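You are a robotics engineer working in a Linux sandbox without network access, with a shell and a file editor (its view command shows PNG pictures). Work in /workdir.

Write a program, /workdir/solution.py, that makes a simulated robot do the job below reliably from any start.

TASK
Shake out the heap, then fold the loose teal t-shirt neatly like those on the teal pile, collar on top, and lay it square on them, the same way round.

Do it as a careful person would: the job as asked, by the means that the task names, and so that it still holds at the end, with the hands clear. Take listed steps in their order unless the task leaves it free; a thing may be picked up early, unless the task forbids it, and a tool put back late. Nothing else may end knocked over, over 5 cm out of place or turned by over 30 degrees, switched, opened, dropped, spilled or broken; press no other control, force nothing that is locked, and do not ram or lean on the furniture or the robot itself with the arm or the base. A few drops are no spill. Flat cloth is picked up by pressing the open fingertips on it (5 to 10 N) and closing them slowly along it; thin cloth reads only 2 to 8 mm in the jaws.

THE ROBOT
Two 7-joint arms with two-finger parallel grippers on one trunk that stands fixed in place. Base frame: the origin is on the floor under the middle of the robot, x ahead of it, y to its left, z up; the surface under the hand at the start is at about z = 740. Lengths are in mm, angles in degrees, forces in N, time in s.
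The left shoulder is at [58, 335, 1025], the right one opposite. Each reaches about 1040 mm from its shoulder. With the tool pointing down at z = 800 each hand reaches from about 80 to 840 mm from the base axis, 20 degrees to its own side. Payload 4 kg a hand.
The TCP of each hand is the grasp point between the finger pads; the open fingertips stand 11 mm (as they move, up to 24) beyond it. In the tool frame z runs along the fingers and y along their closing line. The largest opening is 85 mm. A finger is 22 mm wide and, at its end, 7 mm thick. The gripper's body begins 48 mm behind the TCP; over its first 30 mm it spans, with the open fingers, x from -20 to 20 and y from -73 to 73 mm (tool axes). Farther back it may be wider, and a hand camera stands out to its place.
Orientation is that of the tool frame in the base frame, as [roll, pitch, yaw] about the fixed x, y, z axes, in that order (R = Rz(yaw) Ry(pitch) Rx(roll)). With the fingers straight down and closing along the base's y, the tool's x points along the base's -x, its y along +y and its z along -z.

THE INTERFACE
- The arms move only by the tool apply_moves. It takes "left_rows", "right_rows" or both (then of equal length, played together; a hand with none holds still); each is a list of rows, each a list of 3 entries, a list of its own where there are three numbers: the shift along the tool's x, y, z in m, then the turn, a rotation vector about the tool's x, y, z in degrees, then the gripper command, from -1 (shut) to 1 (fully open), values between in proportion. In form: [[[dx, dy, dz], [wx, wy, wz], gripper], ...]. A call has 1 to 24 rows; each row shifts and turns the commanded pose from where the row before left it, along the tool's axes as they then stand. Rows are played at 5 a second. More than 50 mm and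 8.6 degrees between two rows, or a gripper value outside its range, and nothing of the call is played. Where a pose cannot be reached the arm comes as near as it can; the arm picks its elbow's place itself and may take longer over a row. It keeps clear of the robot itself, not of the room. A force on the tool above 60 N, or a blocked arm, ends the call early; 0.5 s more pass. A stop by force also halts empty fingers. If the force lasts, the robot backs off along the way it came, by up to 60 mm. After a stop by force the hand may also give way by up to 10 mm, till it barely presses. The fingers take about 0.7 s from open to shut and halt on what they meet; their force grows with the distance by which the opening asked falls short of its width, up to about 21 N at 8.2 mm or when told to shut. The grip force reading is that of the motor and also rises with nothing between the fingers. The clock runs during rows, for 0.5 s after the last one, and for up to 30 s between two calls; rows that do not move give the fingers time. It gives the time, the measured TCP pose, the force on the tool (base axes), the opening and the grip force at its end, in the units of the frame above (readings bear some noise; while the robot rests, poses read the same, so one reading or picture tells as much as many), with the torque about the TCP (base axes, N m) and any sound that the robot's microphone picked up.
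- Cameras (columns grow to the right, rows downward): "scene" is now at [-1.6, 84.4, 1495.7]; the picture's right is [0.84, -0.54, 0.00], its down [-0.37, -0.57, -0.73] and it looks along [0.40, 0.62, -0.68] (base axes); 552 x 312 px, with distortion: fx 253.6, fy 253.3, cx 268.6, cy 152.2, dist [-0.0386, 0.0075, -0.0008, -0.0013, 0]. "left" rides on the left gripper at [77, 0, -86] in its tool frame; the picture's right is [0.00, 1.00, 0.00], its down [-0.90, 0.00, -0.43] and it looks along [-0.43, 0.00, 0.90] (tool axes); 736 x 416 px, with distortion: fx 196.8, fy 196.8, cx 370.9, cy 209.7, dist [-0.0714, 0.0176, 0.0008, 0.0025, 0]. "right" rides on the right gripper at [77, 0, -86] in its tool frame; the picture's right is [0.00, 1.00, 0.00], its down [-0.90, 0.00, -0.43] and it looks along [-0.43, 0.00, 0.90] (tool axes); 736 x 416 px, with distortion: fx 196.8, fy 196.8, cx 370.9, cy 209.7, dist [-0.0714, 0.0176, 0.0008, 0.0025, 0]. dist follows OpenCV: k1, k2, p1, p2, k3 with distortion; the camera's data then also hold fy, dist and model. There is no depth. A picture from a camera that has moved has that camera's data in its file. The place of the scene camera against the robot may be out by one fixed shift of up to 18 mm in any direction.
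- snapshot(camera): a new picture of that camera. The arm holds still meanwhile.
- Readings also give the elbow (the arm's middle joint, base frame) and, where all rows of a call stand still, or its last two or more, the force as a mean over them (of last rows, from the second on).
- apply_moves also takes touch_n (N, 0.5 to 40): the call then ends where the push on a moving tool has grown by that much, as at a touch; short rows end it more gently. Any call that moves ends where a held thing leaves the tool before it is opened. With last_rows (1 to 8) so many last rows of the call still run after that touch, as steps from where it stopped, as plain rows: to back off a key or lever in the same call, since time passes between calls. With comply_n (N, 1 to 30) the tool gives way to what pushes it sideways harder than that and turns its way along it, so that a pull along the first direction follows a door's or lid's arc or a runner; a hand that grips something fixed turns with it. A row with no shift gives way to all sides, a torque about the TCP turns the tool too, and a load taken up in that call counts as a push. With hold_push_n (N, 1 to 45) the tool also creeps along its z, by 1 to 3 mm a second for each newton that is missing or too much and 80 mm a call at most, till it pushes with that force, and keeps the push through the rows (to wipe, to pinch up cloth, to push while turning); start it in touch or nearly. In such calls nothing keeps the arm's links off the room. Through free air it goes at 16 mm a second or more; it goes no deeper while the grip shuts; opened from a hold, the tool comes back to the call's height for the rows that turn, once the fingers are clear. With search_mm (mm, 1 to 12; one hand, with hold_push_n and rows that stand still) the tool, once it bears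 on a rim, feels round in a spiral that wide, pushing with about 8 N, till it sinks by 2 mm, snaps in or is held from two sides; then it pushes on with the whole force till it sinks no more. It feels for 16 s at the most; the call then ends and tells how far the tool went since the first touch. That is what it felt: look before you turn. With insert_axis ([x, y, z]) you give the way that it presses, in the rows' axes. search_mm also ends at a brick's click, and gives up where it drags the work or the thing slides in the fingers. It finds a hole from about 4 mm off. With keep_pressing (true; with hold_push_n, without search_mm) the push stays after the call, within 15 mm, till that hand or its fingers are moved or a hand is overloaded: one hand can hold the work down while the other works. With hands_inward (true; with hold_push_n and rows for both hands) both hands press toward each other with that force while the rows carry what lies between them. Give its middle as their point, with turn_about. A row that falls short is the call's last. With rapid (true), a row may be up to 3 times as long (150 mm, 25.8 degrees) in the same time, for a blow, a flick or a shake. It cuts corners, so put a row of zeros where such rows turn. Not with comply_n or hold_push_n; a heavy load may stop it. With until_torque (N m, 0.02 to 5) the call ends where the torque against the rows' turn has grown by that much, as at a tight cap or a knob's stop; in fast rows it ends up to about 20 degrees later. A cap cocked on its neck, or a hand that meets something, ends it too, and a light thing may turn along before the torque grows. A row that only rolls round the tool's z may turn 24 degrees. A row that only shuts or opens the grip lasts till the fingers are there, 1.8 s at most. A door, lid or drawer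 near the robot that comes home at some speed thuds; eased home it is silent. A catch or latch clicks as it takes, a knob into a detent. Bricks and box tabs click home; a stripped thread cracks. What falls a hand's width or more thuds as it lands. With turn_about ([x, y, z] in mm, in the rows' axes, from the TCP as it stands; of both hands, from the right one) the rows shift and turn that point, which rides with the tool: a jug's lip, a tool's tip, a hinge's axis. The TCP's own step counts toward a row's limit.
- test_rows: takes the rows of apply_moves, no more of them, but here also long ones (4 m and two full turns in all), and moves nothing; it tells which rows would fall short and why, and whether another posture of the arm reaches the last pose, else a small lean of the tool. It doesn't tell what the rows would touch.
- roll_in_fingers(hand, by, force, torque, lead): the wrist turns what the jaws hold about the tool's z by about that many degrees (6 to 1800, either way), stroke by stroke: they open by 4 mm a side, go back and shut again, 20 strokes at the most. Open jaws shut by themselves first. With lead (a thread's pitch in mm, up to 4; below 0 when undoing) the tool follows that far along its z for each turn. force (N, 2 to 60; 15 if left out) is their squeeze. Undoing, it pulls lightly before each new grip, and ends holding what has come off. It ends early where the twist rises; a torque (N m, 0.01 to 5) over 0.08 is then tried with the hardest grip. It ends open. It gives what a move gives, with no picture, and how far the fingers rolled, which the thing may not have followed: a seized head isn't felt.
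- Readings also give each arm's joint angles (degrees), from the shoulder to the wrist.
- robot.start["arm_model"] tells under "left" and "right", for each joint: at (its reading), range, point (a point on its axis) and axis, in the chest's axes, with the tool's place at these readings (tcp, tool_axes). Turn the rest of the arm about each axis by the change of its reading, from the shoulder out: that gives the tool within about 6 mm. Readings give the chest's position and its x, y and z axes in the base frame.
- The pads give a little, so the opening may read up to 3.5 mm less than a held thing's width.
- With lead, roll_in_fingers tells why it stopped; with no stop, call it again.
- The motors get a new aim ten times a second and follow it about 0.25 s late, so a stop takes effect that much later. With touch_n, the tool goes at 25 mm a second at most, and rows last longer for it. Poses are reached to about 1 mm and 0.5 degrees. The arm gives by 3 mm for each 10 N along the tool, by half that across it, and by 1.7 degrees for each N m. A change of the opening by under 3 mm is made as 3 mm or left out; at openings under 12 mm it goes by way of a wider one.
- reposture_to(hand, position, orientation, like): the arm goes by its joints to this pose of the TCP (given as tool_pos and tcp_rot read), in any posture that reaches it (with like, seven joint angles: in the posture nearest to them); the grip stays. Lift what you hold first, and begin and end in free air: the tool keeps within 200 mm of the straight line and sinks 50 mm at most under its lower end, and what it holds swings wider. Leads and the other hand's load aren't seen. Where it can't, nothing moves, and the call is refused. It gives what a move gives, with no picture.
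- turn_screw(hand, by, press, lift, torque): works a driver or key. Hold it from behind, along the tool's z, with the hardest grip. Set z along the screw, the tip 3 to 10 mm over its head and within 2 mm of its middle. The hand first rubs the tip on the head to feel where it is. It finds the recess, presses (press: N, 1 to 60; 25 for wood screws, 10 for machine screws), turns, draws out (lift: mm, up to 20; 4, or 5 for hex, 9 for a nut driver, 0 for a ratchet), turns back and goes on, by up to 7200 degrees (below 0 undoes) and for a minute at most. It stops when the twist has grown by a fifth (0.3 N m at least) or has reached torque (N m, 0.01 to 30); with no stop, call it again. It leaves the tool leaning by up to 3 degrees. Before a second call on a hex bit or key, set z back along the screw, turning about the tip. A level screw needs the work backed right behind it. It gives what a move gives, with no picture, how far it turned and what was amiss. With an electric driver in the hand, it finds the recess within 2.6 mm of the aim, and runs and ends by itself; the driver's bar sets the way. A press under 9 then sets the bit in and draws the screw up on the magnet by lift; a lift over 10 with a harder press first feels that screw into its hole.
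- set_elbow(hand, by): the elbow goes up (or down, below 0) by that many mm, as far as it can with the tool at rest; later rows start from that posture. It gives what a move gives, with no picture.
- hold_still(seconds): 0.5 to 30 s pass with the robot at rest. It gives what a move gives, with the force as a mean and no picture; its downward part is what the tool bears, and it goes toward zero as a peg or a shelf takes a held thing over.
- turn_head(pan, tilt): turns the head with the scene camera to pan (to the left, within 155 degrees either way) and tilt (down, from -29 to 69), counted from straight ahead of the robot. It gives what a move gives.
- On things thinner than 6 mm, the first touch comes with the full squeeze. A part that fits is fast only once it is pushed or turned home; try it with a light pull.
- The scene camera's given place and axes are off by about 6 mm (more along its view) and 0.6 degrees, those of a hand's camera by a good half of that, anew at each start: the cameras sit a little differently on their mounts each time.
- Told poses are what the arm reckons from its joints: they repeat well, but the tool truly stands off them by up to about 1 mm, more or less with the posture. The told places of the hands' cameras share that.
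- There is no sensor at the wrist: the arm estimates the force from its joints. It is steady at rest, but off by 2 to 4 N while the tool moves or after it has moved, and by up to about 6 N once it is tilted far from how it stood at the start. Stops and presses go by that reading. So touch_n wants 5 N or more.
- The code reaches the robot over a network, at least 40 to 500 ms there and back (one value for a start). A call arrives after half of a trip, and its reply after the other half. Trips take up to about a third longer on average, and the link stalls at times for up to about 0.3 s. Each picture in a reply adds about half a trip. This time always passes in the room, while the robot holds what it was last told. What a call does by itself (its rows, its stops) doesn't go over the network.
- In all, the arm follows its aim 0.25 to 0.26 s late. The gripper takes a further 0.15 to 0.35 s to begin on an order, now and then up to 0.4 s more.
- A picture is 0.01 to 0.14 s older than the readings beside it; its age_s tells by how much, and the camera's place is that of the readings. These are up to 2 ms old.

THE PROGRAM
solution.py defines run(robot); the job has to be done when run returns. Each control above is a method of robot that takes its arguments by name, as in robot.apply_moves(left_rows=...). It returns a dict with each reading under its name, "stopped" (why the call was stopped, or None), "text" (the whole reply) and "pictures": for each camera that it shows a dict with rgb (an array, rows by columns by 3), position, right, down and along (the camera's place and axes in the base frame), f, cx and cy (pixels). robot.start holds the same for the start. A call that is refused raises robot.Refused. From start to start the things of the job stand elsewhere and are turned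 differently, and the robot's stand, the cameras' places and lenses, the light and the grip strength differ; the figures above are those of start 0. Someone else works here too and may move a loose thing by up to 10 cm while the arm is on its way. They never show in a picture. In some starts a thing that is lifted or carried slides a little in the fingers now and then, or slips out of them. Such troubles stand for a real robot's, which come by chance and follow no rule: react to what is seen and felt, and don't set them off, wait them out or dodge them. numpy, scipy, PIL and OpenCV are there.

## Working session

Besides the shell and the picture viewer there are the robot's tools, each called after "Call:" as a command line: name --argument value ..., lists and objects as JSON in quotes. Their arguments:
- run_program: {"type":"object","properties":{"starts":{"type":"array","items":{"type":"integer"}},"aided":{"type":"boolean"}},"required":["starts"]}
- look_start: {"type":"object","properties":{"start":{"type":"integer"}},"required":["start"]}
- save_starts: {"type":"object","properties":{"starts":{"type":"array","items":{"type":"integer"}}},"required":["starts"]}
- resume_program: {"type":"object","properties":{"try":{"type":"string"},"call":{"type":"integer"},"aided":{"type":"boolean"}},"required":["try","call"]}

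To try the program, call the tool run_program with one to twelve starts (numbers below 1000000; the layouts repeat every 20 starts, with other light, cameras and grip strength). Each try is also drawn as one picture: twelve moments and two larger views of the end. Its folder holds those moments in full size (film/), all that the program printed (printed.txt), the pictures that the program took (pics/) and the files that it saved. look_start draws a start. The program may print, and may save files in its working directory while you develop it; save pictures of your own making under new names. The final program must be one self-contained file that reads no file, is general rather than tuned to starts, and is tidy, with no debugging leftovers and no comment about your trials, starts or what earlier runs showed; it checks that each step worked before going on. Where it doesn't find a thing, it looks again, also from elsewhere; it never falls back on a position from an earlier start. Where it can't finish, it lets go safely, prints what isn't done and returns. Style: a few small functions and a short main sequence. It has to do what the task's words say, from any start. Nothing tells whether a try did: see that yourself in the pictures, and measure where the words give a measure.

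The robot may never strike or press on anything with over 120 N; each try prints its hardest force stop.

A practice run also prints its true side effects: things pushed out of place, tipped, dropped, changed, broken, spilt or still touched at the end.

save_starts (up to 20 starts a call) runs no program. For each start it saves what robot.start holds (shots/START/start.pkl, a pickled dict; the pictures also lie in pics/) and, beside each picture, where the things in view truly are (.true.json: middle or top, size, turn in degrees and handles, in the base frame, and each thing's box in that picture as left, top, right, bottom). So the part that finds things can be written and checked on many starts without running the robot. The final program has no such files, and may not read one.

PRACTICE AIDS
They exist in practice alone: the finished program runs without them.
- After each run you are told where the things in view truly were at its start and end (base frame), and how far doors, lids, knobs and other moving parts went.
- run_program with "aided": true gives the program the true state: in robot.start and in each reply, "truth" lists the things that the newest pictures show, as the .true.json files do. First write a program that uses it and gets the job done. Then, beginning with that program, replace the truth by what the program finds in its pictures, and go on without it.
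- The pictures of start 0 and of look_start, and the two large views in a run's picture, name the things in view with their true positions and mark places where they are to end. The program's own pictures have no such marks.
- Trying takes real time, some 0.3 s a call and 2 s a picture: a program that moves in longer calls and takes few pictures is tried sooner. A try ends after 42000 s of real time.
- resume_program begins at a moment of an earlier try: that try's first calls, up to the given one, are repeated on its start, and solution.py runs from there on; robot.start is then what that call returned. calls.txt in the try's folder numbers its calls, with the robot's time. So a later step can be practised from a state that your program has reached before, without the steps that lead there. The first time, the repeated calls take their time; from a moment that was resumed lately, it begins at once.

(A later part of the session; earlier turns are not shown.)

View /tmp/a.jpg

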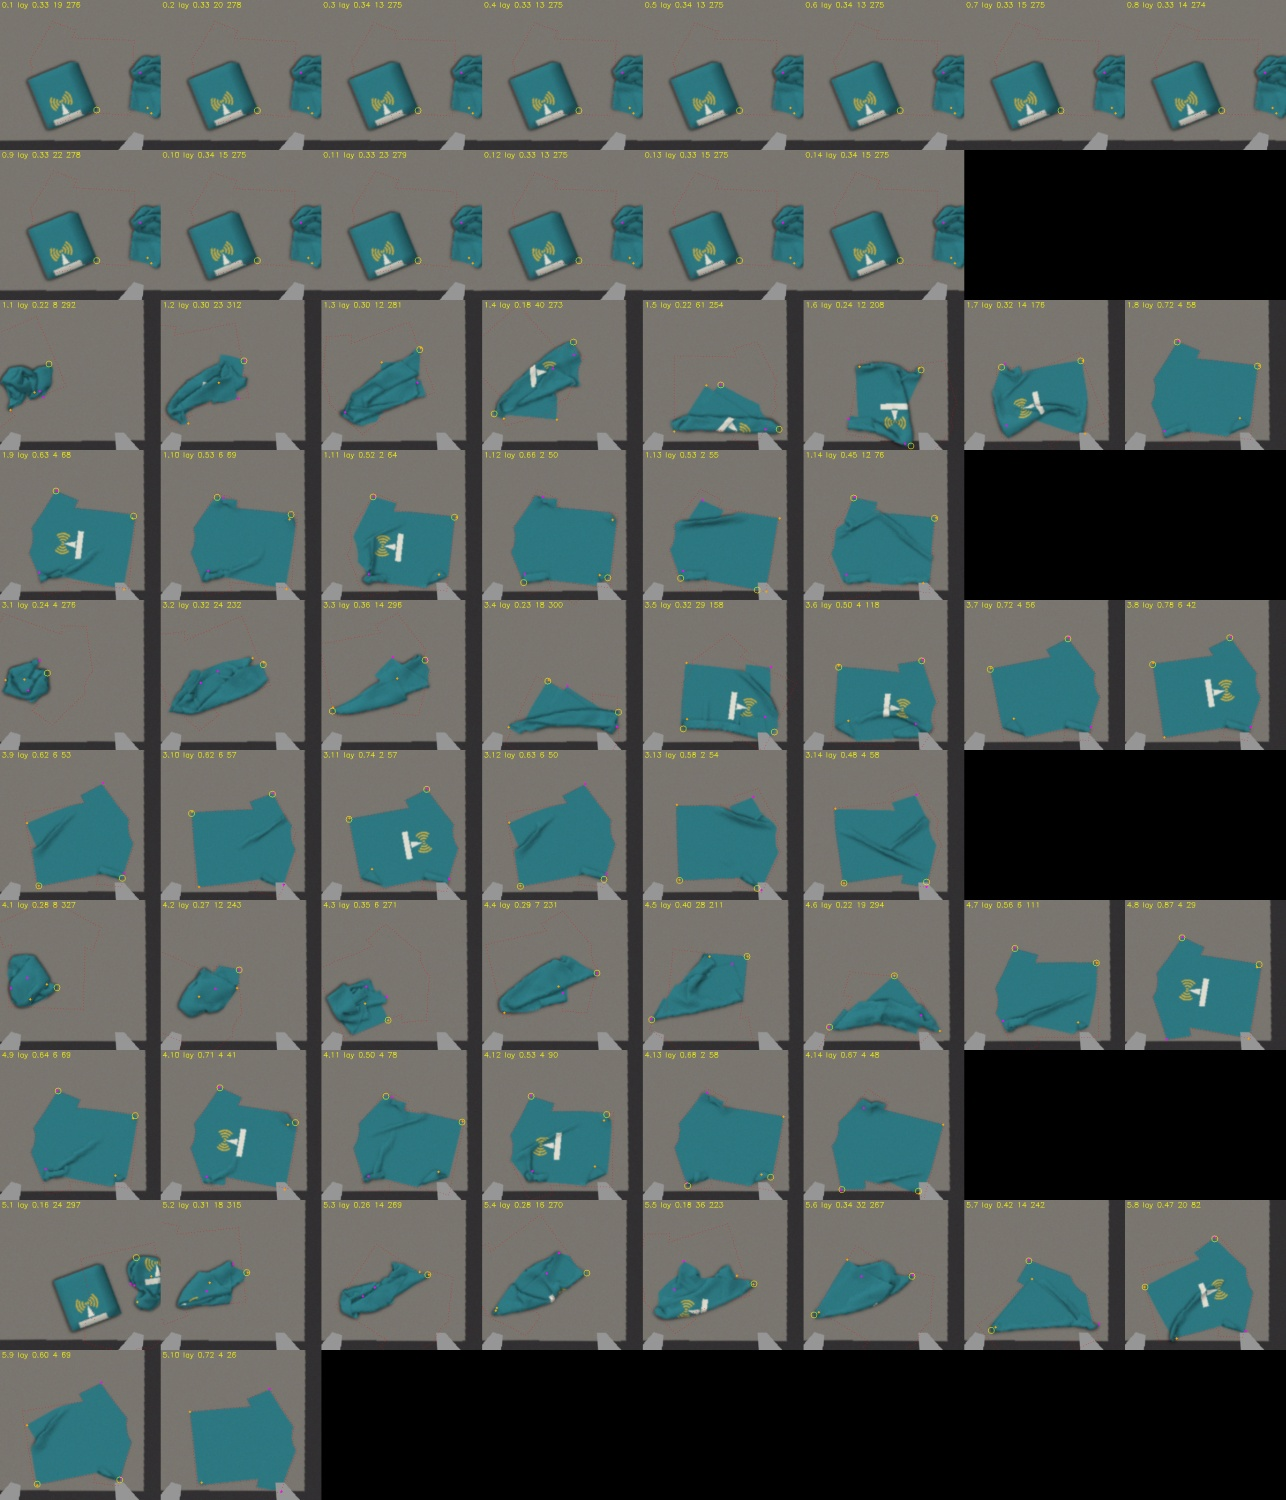

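```bash
cd /workdir; ls dev; wc -l dev/*.py
```

```text
cat.sh
cloth.py
exp1.py
exp2.py
exp3.py
exp4.py
exp5.py
fake.py
geo.py
hook.py
jit.py
kin.py
main.py
ov.py
ov0.jpg
ov1.jpg
ov2.jpg
ov3.jpg
par.log
rig.py
sim.py
strip.py
t.jpg
t1.py
t2.py
t3.py
t4.py
t5.py
t6.py
tl.py
x1.py
  241 dev/cloth.py
   61 dev/exp1.py
   25 dev/exp2.py
   79 dev/exp3.py
   25 dev/exp4.py
   15 dev/exp5.py
   36 dev/fake.py
   32 dev/geo.py
   37 dev/hook.py
  129 dev/jit.py
   49 dev/kin.py
  428 dev/main.py
   18 dev/ov.py
   82 dev/rig.py
  184 dev/sim.py
    9 dev/strip.py
   12 dev/t1.py
   19 dev/t2.py
   37 dev/t3.py
    5 dev/t4.py
   15 dev/t5.py
   18 dev/t6.py
   28 dev/tl.py
    6 dev/x1.py
 1590 total
```

```bash
cd /workdir/dev; cat main.py; cat hook.py; cat x1.py
```

```text
"""Shakes out a t-shirt, folds it and lays it on the pile of folded ones."""
import cv2
import numpy as np
from numpy.linalg import norm
from scipy.spatial.transform import Rotation

HANDS = ('left', 'right')
SHOULDER = {'left': np.array([58., 335.]), 'right': np.array([58., -335.])}
DOWN = Rotation.from_euler('xyz', [180, 0, 180], degrees=True)
TABLE = 740.5
NIP = 42                      # opening of the fingers for a pinch
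MIDDLE = 190                  # y of the work spot, which both hands reach
CELL, CORNER = 2.5, np.array([200., -180.])    # grid of the top views

# The shirt's outline: x runs from the hem to the collar, y across.
HALF = [(0, 175), (288, 172), (275, 210), (385, 243), (438, 135), (480, 57), (468, 25)]
SHIRT = np.array(HALF + [(x, -y) for x, y in HALF[::-1]], float)
LENGTH, WIDTH = 244, 215      # of a folded shirt
PACKET = np.array([(1, 1), (1, -1), (-1, -1), (-1, 1)]) * [LENGTH / 2, WIDTH / 2]


def unit(vector):
    return vector / max(norm(vector), 1e-9)


def heading(vector):
    return np.degrees(np.arctan2(vector[1], vector[0]))


def turned(points, angle):
    c, s = np.cos(np.radians(angle)), np.sin(np.radians(angle))
    return np.asarray(points, float) @ np.array([[c, s], [-s, c]])


def placed(points, pose):
    return turned(points, pose[2]) + pose[:2]


def local(points, pose):
    return turned(points - pose[:2], -pose[2])


# ---------------------------------------------------------------- arms

def finger_length(opening):
    """How far the fingertips stand beyond the TCP."""
    return np.sqrt(57.15 ** 2 - (opening / 2 - 5) ** 2) - 33.15


def easy_lean(hand, point):
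    """The lean of the fingers (a level vector, in degrees) that keeps a point well in reach."""
    out = point[:2] - SHOULDER[hand]
    far = norm(out)
    lean = max(far - 630, 0) / 5 - max(340 - far, 0) / 4 + (point[2] - 760) / 14 * min(far / 500, 1)
    return unit(out) * min(lean, 66)


def spot(hand, xy, height, yaw=-180, opening=0, lean=None):
    """A waypoint: fingertip place, yaw, opening, and lean beyond the easy one."""
    point = np.array([*xy, TABLE + height])
    extra = (0, 0) if lean is None else lean - easy_lean(hand, point)
    return np.array([*point, yaw, opening, *extra])


def shifted(way, xy=(0, 0), up=0, opening=None):
    way = way + [*xy, up, 0, 0, 0, 0]
    way[4] = way[4] if opening is None else opening
    return way


def tool_pose(hand, way):
    lean = easy_lean(hand, way) + way[5:]
    turn = (Rotation.from_rotvec([lean[1], -lean[0], 0], degrees=True)
            * Rotation.from_euler('z', way[3], degrees=True) * DOWN)
    return way[:3] - turn.apply([0, 0, finger_length(way[4])]), turn


class Arms:
    """Plays waypoints on both arms and keeps track of the commanded poses."""

    def __init__(self, robot):
        self.robot, self.state = robot, robot.start
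        self.aim = {hand: self.measured(hand, -160, 85) for hand in HANDS}

    def measured(self, hand, near_yaw, opening):
        turn = Rotation.from_euler('xyz', self.state[hand + '_tcp_rot'], degrees=True)
        axis = turn.apply([0, 0, 1.])
        lean = unit(axis[:2]) * np.degrees(np.arccos(np.clip(-axis[2], -1, 1)))
        upright = Rotation.from_rotvec([-lean[1], lean[0], 0], degrees=True) * turn * DOWN.inv()
        yaw = (upright.as_rotvec(degrees=True)[2] - near_yaw + 180) % 360 - 180 + near_yaw
        tip = self.state[hand + '_tool_pos'] + axis * finger_length(opening)
        return spot(hand, tip[:2], tip[2] - TABLE, yaw, opening, lean)

    def width(self, hand):
        return self.state[hand + '_grip_width']

    def push(self, hand):
        return self.state[hand + '_wrist_force'][2]

    def rows(self, hand, start, end, count):
        ways = np.linspace(start, end, count + 1)
        poses = [tool_pose(hand, way) for way in ways]
        return [[(turn.inv().apply(there - here) / 1000).tolist(),
                 (turn.inv() * next_turn).as_rotvec(degrees=True).tolist(),
                 float(np.clip(way[4] / 42.5 - 1, -1, 1))]
                for (here, turn), (there, next_turn), way in zip(poses, poses[1:], ways[1:])]

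    def plan(self, ways, step, grip_step):
        """The rows that lead through the waypoints, with the aims after each."""
        at, plan = self.aim, []
        limits = np.array([step / 1000, 12 if step > 49 else 8.4])
        for ends in zip(*ways.values()):
            ends = dict(zip(ways, ends))
            count, need = 0, max(1, *(abs(ends[h][4] - at[h][4]) / grip_step for h in ways))
            while need > count:
                count = int(np.ceil(need))
                rows = {h: self.rows(h, at[h], ends[h], count) for h in ways}
                need = count * max((norm(row[:2], axis=1) / limits).max() for h in ways for row in rows[h])
            plan += [{h: (rows[h][i], at[h] + (ends[h] - at[h]) * (i + 1) / count) for h in ways}
                     for i in range(count)]
            at = ends
        return plan

    def move(self, ways, step=80, grip_step=85, **options):
        """Moves hands together through their waypoints; tells whether they got to the end."""
        if step > 49:
            options['rapid'] = True
        plan = self.plan(ways, step, grip_step)
        while plan:
            part, plan = plan[:24], plan[24:]
            self.state = self.robot.apply_moves(**{h + '_rows': [p[h][0] for p in part] for h in ways}, **options)
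            for hand in ways:
                aim = part[-1][hand][1]
                now = self.measured(hand, aim[3], aim[4])
                resting = aim[2] < TABLE + 25 and norm(now[:4] - aim[:4]) < 9
                self.aim[hand] = aim if resting and not self.state['stopped'] else now
            if self.state['stopped']:
                return False
        return True

    def reach(self, ways, **options):
        """As move, but goes on to the last waypoints after a stop."""
        if not self.move(ways, **options):
            self.move({hand: way[-1:] for hand, way in ways.items()}, **options)


# ---------------------------------------------------------------- seeing

def top_view(picture, height):
    """The picture as seen from straight above, on a level plane; rows run along y."""
    x, y = np.meshgrid(np.arange(350) * CELL + CORNER[0], np.arange(560) * CELL + CORNER[1])
    rays = np.dstack([x, y, np.full(x.shape, TABLE + height)]) - picture['position']
    depth = np.maximum(rays @ picture['along'], 1)
    u, v = rays @ picture['right'] / depth, rays @ picture['down'] / depth
    k1, k2, p1, p2, k3 = picture['dist']
    r2 = u * u + v * v
    gain = 1 + r2 * (k1 + r2 * (k2 + r2 * k3))
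    cols = (u * gain + 2 * p1 * u * v + p2 * (r2 + 2 * u * u)) * picture['f'] + picture['cx']
    rows = (v * gain + 2 * p2 * u * v + p1 * (r2 + 2 * v * v)) * picture['fy'] + picture['cy']
    return cv2.remap(picture['rgb'], np.float32(cols), np.float32(rows), cv2.INTER_LINEAR)


def disc(radius):
    size = 2 * round(radius / CELL) + 1
    return cv2.getStructuringElement(cv2.MORPH_ELLIPSE, (size, size))


class Patch:
    """One piece of teal cloth in a top view: its rim, its inside and its print, as points."""

    def __init__(self, contour, printed):
        mask = cv2.drawContours(np.zeros(printed.shape, np.uint8), [contour], 0, 1, -1)
        self.rim = contour[:, 0] * CELL + CORNER
        self.inside = np.argwhere(mask)[:, ::-1] * CELL + CORNER
        self.print = np.argwhere(cv2.erode(mask, disc(8)) & printed)[:, ::-1] * CELL + CORNER
        self.centre = self.inside.mean(0)
        self.area = len(self.inside) * CELL ** 2
        self.face_up = len(self.print) * CELL ** 2 > 700

    def corner(self, near, outward, radius=60):
        """The point of the rim around a place that juts out farthest in a direction."""
        away = norm(self.rim - near, axis=1)
        rim = self.rim[away < max(radius, away.min() + 15)]
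        return rim[np.argmax(rim @ outward)]

    def inward(self, point):
        return unit(self.inside[norm(self.inside - point, axis=1) < 45].mean(0) - point)


def patches(picture, height=3):
    view = top_view(picture, height).astype(np.float32)
    grey = np.median(view[view.min(2) > 30], axis=0)
    red, green, blue = cv2.split(cv2.GaussianBlur(view * (grey.mean() / grey), (0, 0), 0.8))
    cyan = (green + blue) / 2
    teal = cv2.morphologyEx(np.uint8(cyan - red > 0.26 * cyan + 4), cv2.MORPH_OPEN, disc(3))
    printed = (teal == 0) & (red > 1.7 * np.median(red[teal > 0]))
    contours = cv2.findContours(cv2.morphologyEx(teal, cv2.MORPH_CLOSE, disc(8)),
                                cv2.RETR_EXTERNAL, cv2.CHAIN_APPROX_NONE)[0]
    return [Patch(c, printed) for c in contours if cv2.contourArea(c) * CELL ** 2 > 9000]


def distance_map(outline):
    """Distance from an outline, above zero outside of it, on a grid of 2 mm round the origin."""
    mask = cv2.fillPoly(np.zeros((800, 800), np.uint8), [np.int32(np.round(outline / 2 + 400))], 1)
    return 2 * (cv2.distanceTransform(1 - mask, cv2.DIST_L2, 5) - cv2.distanceTransform(mask, cv2.DIST_L2, 5))


def read_map(grid, points):
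    index = np.clip(np.int32(points / 2 + 400.5), 0, 799)
    return grid[index[..., 1], index[..., 0]]


def fit(patch, outline, guess=None):
    """The pose (x, y, angle) at which an outline follows most of a patch's rim, and that share."""
    gaps = distance_map(outline)
    middle = np.argwhere(gaps < 0)[:, ::-1].mean(0) * 2 - 800
    rim = patch.rim[::max(1, len(patch.rim) // 150)]
    centre, angle = (patch.centre, 0) if guess is None else (placed(middle, guess), guess[2])
    for step, turns in ((16, np.arange(0, 360, 5) if guess is None else np.arange(-15, 16, 5)),
                        (5, np.arange(-6, 7, 1.5)), (1.5, np.arange(-2, 2.1, .5))):
        reward = np.exp(-(gaps / (9 + step)) ** 2) - np.clip(gaps / 60 - .15, 0, .6)
        shifts = np.mgrid[-5:6, -5:6].reshape(2, -1).T * step
        scores = np.array([read_map(reward, turned(rim - centre - shifts[:, None], -angle - turn) + middle).mean(1)
                           for turn in turns])
        i, j = np.unravel_index(np.argmax(scores), scores.shape)
        centre, angle = centre + shifts[j], angle + turns[i]
    return np.array([*(centre - turned(middle, angle)), (angle + 180) % 360 - 180]), scores.max()


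def misfit(patch, outline, pose):
    """How far a patch sticks out of an outline, and how far it falls short of it."""
    edge = np.concatenate([np.linspace(a, b, 12) for a, b in zip(outline, np.roll(outline, 1, 0))])
    return (read_map(distance_map(outline), local(patch.rim, pose)).max(),
            read_map(distance_map(local(patch.rim, pose)), edge).max())


def look(arms, over=(470, 250), height=510):
    """Takes the hands out of the way and a picture from above with the left one."""
    ends = {'left': spot('left', over, height, -180, 85, np.array([15., 0.])),
            'right': spot('right', (430, -240), 270, -180, 85)}
    arms.reach({hand: [end] for hand, end in ends.items()})
    return arms.robot.snapshot(camera='left')['pictures']['left']


def find_pile(arms):
    """Where the pile is: of the teal things, the one most like a folded shirt."""
    for over in ((470, 400), (420, 600), (520, 200)):
        found = patches(look(arms, over), 35)
        if len(found) > 1:
            return max(found, key=lambda patch: fit(patch, PACKET)[1]).centre
    raise Trouble('the heap and the pile are not both to be seen')


def find_shirt(arms, pile):
    for over in ((470, 250), (400, 150), (560, 400)):
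        found = [p for p in patches(look(arms, over)) if norm(p.centre - pile) > 140]
        if found:
            return max(found, key=lambda patch: patch.area)
    raise Trouble('the loose shirt is not to be seen')


class Trouble(Exception):
    """A step cannot be done."""


# ---------------------------------------------------------------- handling cloth

def share_out(points):
    """Which hand takes which of two points, so that the arms neither cross nor overreach."""
    def strain(order):
        left, right = points[order[0]], points[order[1]]
        reach = max(norm(left - SHOULDER['left']), norm(right - SHOULDER['right']))
        return right[1] - left[1] + 1.5 * max(reach - 780, 0)
    return dict(zip(HANDS, min([(0, 1), (1, 0)], key=strain)))


def pinch(arms, patch, corners, inset=20):
    """Presses on the cloth by its corners and closes the fingers; tells whether all hold it."""
    press, shut = {}, {}
    for hand, corner in corners.items():
        inward = patch.inward(corner)
        point = corner + inset * inward
        bearing = heading(point - SHOULDER[hand])
        closing = turned([0, 1], bearing)
        lean = norm(easy_lean(hand, np.array([*point, TABLE])))
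        press[hand] = spot(hand, point, 3 + 11 * np.sin(np.radians(lean)), bearing - 180, NIP)
        shut[hand] = closing * (closing @ inward) * NIP / 2
    arms.reach({h: [shifted(p, up=90), shifted(p, up=30), shifted(p, up=30)] for h, p in press.items()})
    idle = {hand: arms.push(hand) for hand in press}
    arms.move({h: [shifted(p, up=8), p, p] for h, p in press.items()}, step=25)
    for hand in press:
        press[hand] = shifted(press[hand], up=np.clip((arms.push(hand) - idle[hand] - 8) / 3, -3, 12))
    shut = {h: shifted(p, shut[h], opening=0) for h, p in press.items()}
    arms.reach({h: [press[h], shut[h], shut[h]] for h in press}, step=25, grip_step=9)
    arms.reach({h: [shifted(shut[h], up=28)] for h in press}, step=25)
    return holding(arms, corners)


def holding(arms, hands):
    return all(arms.width(hand) > 0.8 for hand in hands)


def let_go(arms, hands=HANDS):
    opened = {h: shifted(arms.aim[h], opening=55) for h in hands}
    arms.reach({h: [way, way, shifted(way, up=90)] for h, way in opened.items()}, step=45, grip_step=20)


def pick_heap(arms, patch):
    """Nips a few layers at the top of a heap with the left hand."""
    for height in (45, 30, 15, 4):
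        way = spot('left', patch.centre, height, heading(patch.centre - SHOULDER['left']) - 180, 45)
        shut = shifted(way, opening=0)
        arms.reach({'left': [shifted(way, up=90)]})
        arms.reach({'left': [way, shut, shut, shifted(shut, up=90)]}, step=45, grip_step=23)
        if holding(arms, ['left']):
            return True
    return False


def trail(arms):
    """Shakes the shirt out from the left hand and trails it on the table, its lowest tip first."""
    top = spot('left', (690, -10), 600)
    sway = [shifted(top, (0, y)) for y in (120, 0, 120, 0, 0)]
    arms.reach({'left': [shifted(arms.aim['left'], up=300), top]})
    arms.reach({'left': sway}, step=125)
    arms.reach({'left': [spot('left', (420, 480), 25)]}, step=65)
    let_go(arms, ['left'])


def spread(arms):
    """Lifts the shirt taut between both hands, shakes it and draws it onto the table."""
    left, right = arms.aim['left'], arms.aim['right']
    centre, span = (left[:2] + right[:2]) / 2, norm(left[:2] - right[:2]) * 1.02
    skew = (heading(left[:2] - right[:2]) + 90) % 360 - 180

    def line(xy, height, angle=0):
        return [spot(hand, xy + turned([0, side * span / 2], angle), height, way[3] + angle - skew)
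                for hand, side, way in (('left', 1, left), ('right', -1, right))]

    def play(lines, **options):
        arms.reach(dict(zip(HANDS, zip(*lines))), **options)

    high = np.array([700, MIDDLE])
    lift = [line(centre + (high - centre) * f, 30 + 520 * f ** .7, skew * (1 - f)) for f in (.2, .45, .7, 1)]
    play(lift)
    play([line(high + (x, 0), 550 - abs(x) / 2) for x in (-110, 0, -110, 0)], step=125)
    play([line((810, MIDDLE), 510), line((810, MIDDLE), 500), line((390, MIDDLE), 60), line((335, MIDDLE), 12)], step=60)
    let_go(arms)


def side_corners(patch, pose, side):
    """The hem corner and the sleeve's tip on one side of the shirt."""
    return [patch.corner(placed((x, side * y), pose), turned((dx, side * dy), pose[2]))
            for x, y, dx, dy in ((0, 175, -1, 1), (385, 243, .5, 1))]


def next_hold(patch, pose, score, spread_before):
    """The corners to lift the shirt by, so that it comes to lie flatter: one or two."""
    if score > .4 and patch.area > 105000:
        def merit(side):
            corners = side_corners(patch, pose, side)
            off = norm(np.array(corners) - placed([(0, side * 175), (385, side * 243)], pose), axis=1)
            stays = turned((0, side), pose[2])[0] < 0
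            return 45 * (stays != patch.face_up) - np.maximum(off - 15, 0).sum()
        return side_corners(patch, pose, max((1, -1), key=merit))
    apart = norm(patch.rim[:, None] - patch.rim, axis=2)
    ends = patch.rim[list(np.unravel_index(np.argmax(apart), apart.shape))]
    depth = np.abs((patch.rim - ends[0]) @ turned(unit(ends[1] - ends[0]), 90))
    if spread_before and depth.max() > 180:
        far = patch.rim[np.argmax(depth)]
        return [far, min(ends, key=lambda end: abs(norm(end - far) - 390))]
    if apart.max() > 490 and not spread_before:
        return list(ends)
    return [min(ends, key=lambda end: end[1] - end[0])]


def lay_flat(arms, pile):
    """Lifts, shakes and lays the shirt until it lies flat and face down; gives its patch and pose."""
    spread_before = False
    for _ in range(14):
        patch = find_shirt(arms, pile)
        pose, score = fit(patch, SHIRT)
        out, short = misfit(patch, SHIRT, pose)
        note('lay', patch, pose, SHIRT, score=score, out=out, short=short, area=patch.area, up=patch.face_up)
        if out < 22 and short < 32 and not patch.face_up and abs(abs(pose[2]) - 90) < 30:
            return patch, pose
        corners = next_hold(patch, pose, score, spread_before)
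        note('hold', corners=corners)
        spread_before = False
        if norm(patch.rim - patch.centre, axis=1).max() < 185:
            if pick_heap(arms, patch):
                trail(arms)
        elif len(corners) == 1:
            trail(arms) if pinch(arms, patch, {'left': corners[0]}) else let_go(arms)
        elif pinch(arms, patch, {hand: corners[i] for hand, i in share_out(corners).items()}):
            spread(arms)
            spread_before = True
        else:
            let_go(arms)
    raise Trouble('the shirt would not lie flat')


def swing(arms, goals, rise, height):
    """Carries what the hands hold over in an arc, sets it down and lets go."""
    ways = {}
    for hand, goal in goals.items():
        start = arms.aim[hand]
        shift = goal - start[:2]
        ways[hand] = [spot(hand, start[:2] + shift * (1 - np.cos(a)) / 2,
                           height + rise * norm(shift) / 2 * np.sin(a) + 14 * (a < 3), start[3])
                      for a in np.linspace(0, np.pi, 9)[1:]]
    arms.reach(ways, step=45)
    held = holding(arms, goals)
    let_go(arms, goals)
    return held


def fold_side(arms, patch, pose, side):
    corners = side_corners(patch, pose, side)
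    if not pinch(arms, patch, {hand: corners[i] for hand, i in share_out(corners).items()}):
        let_go(arms)
        return False
    held = {hand: local(arms.aim[hand][:2], pose) for hand in HANDS}
    return swing(arms, {h: placed((x, side * (WIDTH - 4) - y), pose) for h, (x, y) in held.items()}, .7, 14)


def note(*things, **named):
    pass


# ---- development hooks
import os, re, time
LOG = open('log.txt', 'w', buffering=1); START = int(re.search(r'start(\d+)', os.getcwd()).group(1)); SEEN = {'n': 0}
def log(*a, end='\n'): print(*a, file=LOG, end=end)
def ints(v): return ' '.join('%d' % round(float(x)) for x in np.ravel(v))
class Logged:
    def __init__(s, robot): s.r = robot; s.start = robot.start; s.Refused = robot.Refused; s.t = 0; s.n = 0
    def __getattr__(s, name):
        def call(**kw):
            t = time.time(); r = getattr(s.r, name)(**kw); s.n += 1
            if name == 'snapshot':
                SEEN['pic'] = r['pictures'][kw['camera']]; log('c%d snap' % s.n, end=' ')
                for x in r.get('truth') or []:
                    if x['name'] == 'teal t-shirt': SEEN['truth'] = x; log('truth', [ints(c) for c in x['own_corners']], 'neck', ints(x['neck']), 'open', x['lies_open'], 'top', x.get('top_z'), end=' ')
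                    elif x['name'].startswith('folded'): log('pile', ints(x['centre']), x['yaw'] + 90, end=' ')
                log(); return r
            log('c%d' % s.n, len(kw.get('left_rows', kw.get('right_rows', []))), 'real %.0f dt %.1f t %.0f' % (time.time() - t, r['time'] - s.t, r['time']), end=' '); s.t = r['time']
            for h in HANDS:
                if h + '_rows' in kw: log('|', h[0].upper(), ints(r[h + '_tool_pos']), 'F', ints(r[h + '_wrist_force']), 'w', r[h + '_grip_width'], 'q', ints(r[h + '_joint angles']), end=' ')
            extra = [l for l in r.get('text', '').split('\n') if l and not re.match(r'(time|left_|right_|chest|head|left joints|right joints|taken|truth|pictures)', l)]
            log(); extra and log('   NOTE', ' / '.join(extra)[:260]); return r
        return call
def note(what, patch=None, pose=None, outline=None, corners=None, **named):
    log('##', what, '' if pose is None else ints(pose), '' if corners is None else [ints(c) for c in corners], ' '.join('%s=%.2f' % kv for kv in named.items()))
    px = lambda p: np.int32((np.asarray(p) - CORNER) / CELL)
    if patch is not None:
        SEEN['n'] += 1; im = SEEN['im'] = top_view(SEEN['pic'], named.get('z', 3)).copy(); SEEN['c'] = patch.centre; SEEN['text'] = '%d.%d %s ' % (START, SEEN['n'], what) + ' '.join(('%.2f' if k == 'score' else '%.0f') % named[k] for k in ('score', 'out', 'short') if k in named)
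        if outline is not None:
            for a, b in zip(outline, np.roll(outline, 1, 0)):
                for p in px(placed(np.linspace(a, b, 2 + int(norm(a - b) / 14)), pose)): im[p[1] % 560, p[0] % 350] = 255, 0, 0
        for i, c in enumerate(SEEN.get('truth', {}).get('own_corners', [])): cv2.circle(im, tuple(map(int, px(c[:2]))), 2, (255, 160, 0) if i < 2 else (255, 0, 255), -1)
    if 'im' in SEEN and (patch is not None or corners is not None):
        for c in corners if corners is not None else []: cv2.circle(SEEN['im'], tuple(map(int, px(c))), 6, (255, 255, 0), 1)
        j = 0 if SEEN['c'][1] < 450 else 230; im = np.ascontiguousarray(SEEN['im'][j:j + 300, 10:290].transpose(1, 0, 2)[::-1, ::-1])
        cv2.putText(im, SEEN['text'], (3, 13), 0, .45, (255, 255, 0)); cv2.imwrite('v%02d.png' % SEEN['n'], im[..., ::-1])
def run(robot):
    arms = Arms(Logged(robot))
    pile = find_pile(arms); log('pile', ints(pile))
    try: patch, pose = lay_flat(arms, pile)
    except Trouble as e: log('TROUBLE', e); return
    log('FLAT', SEEN['n'])
```

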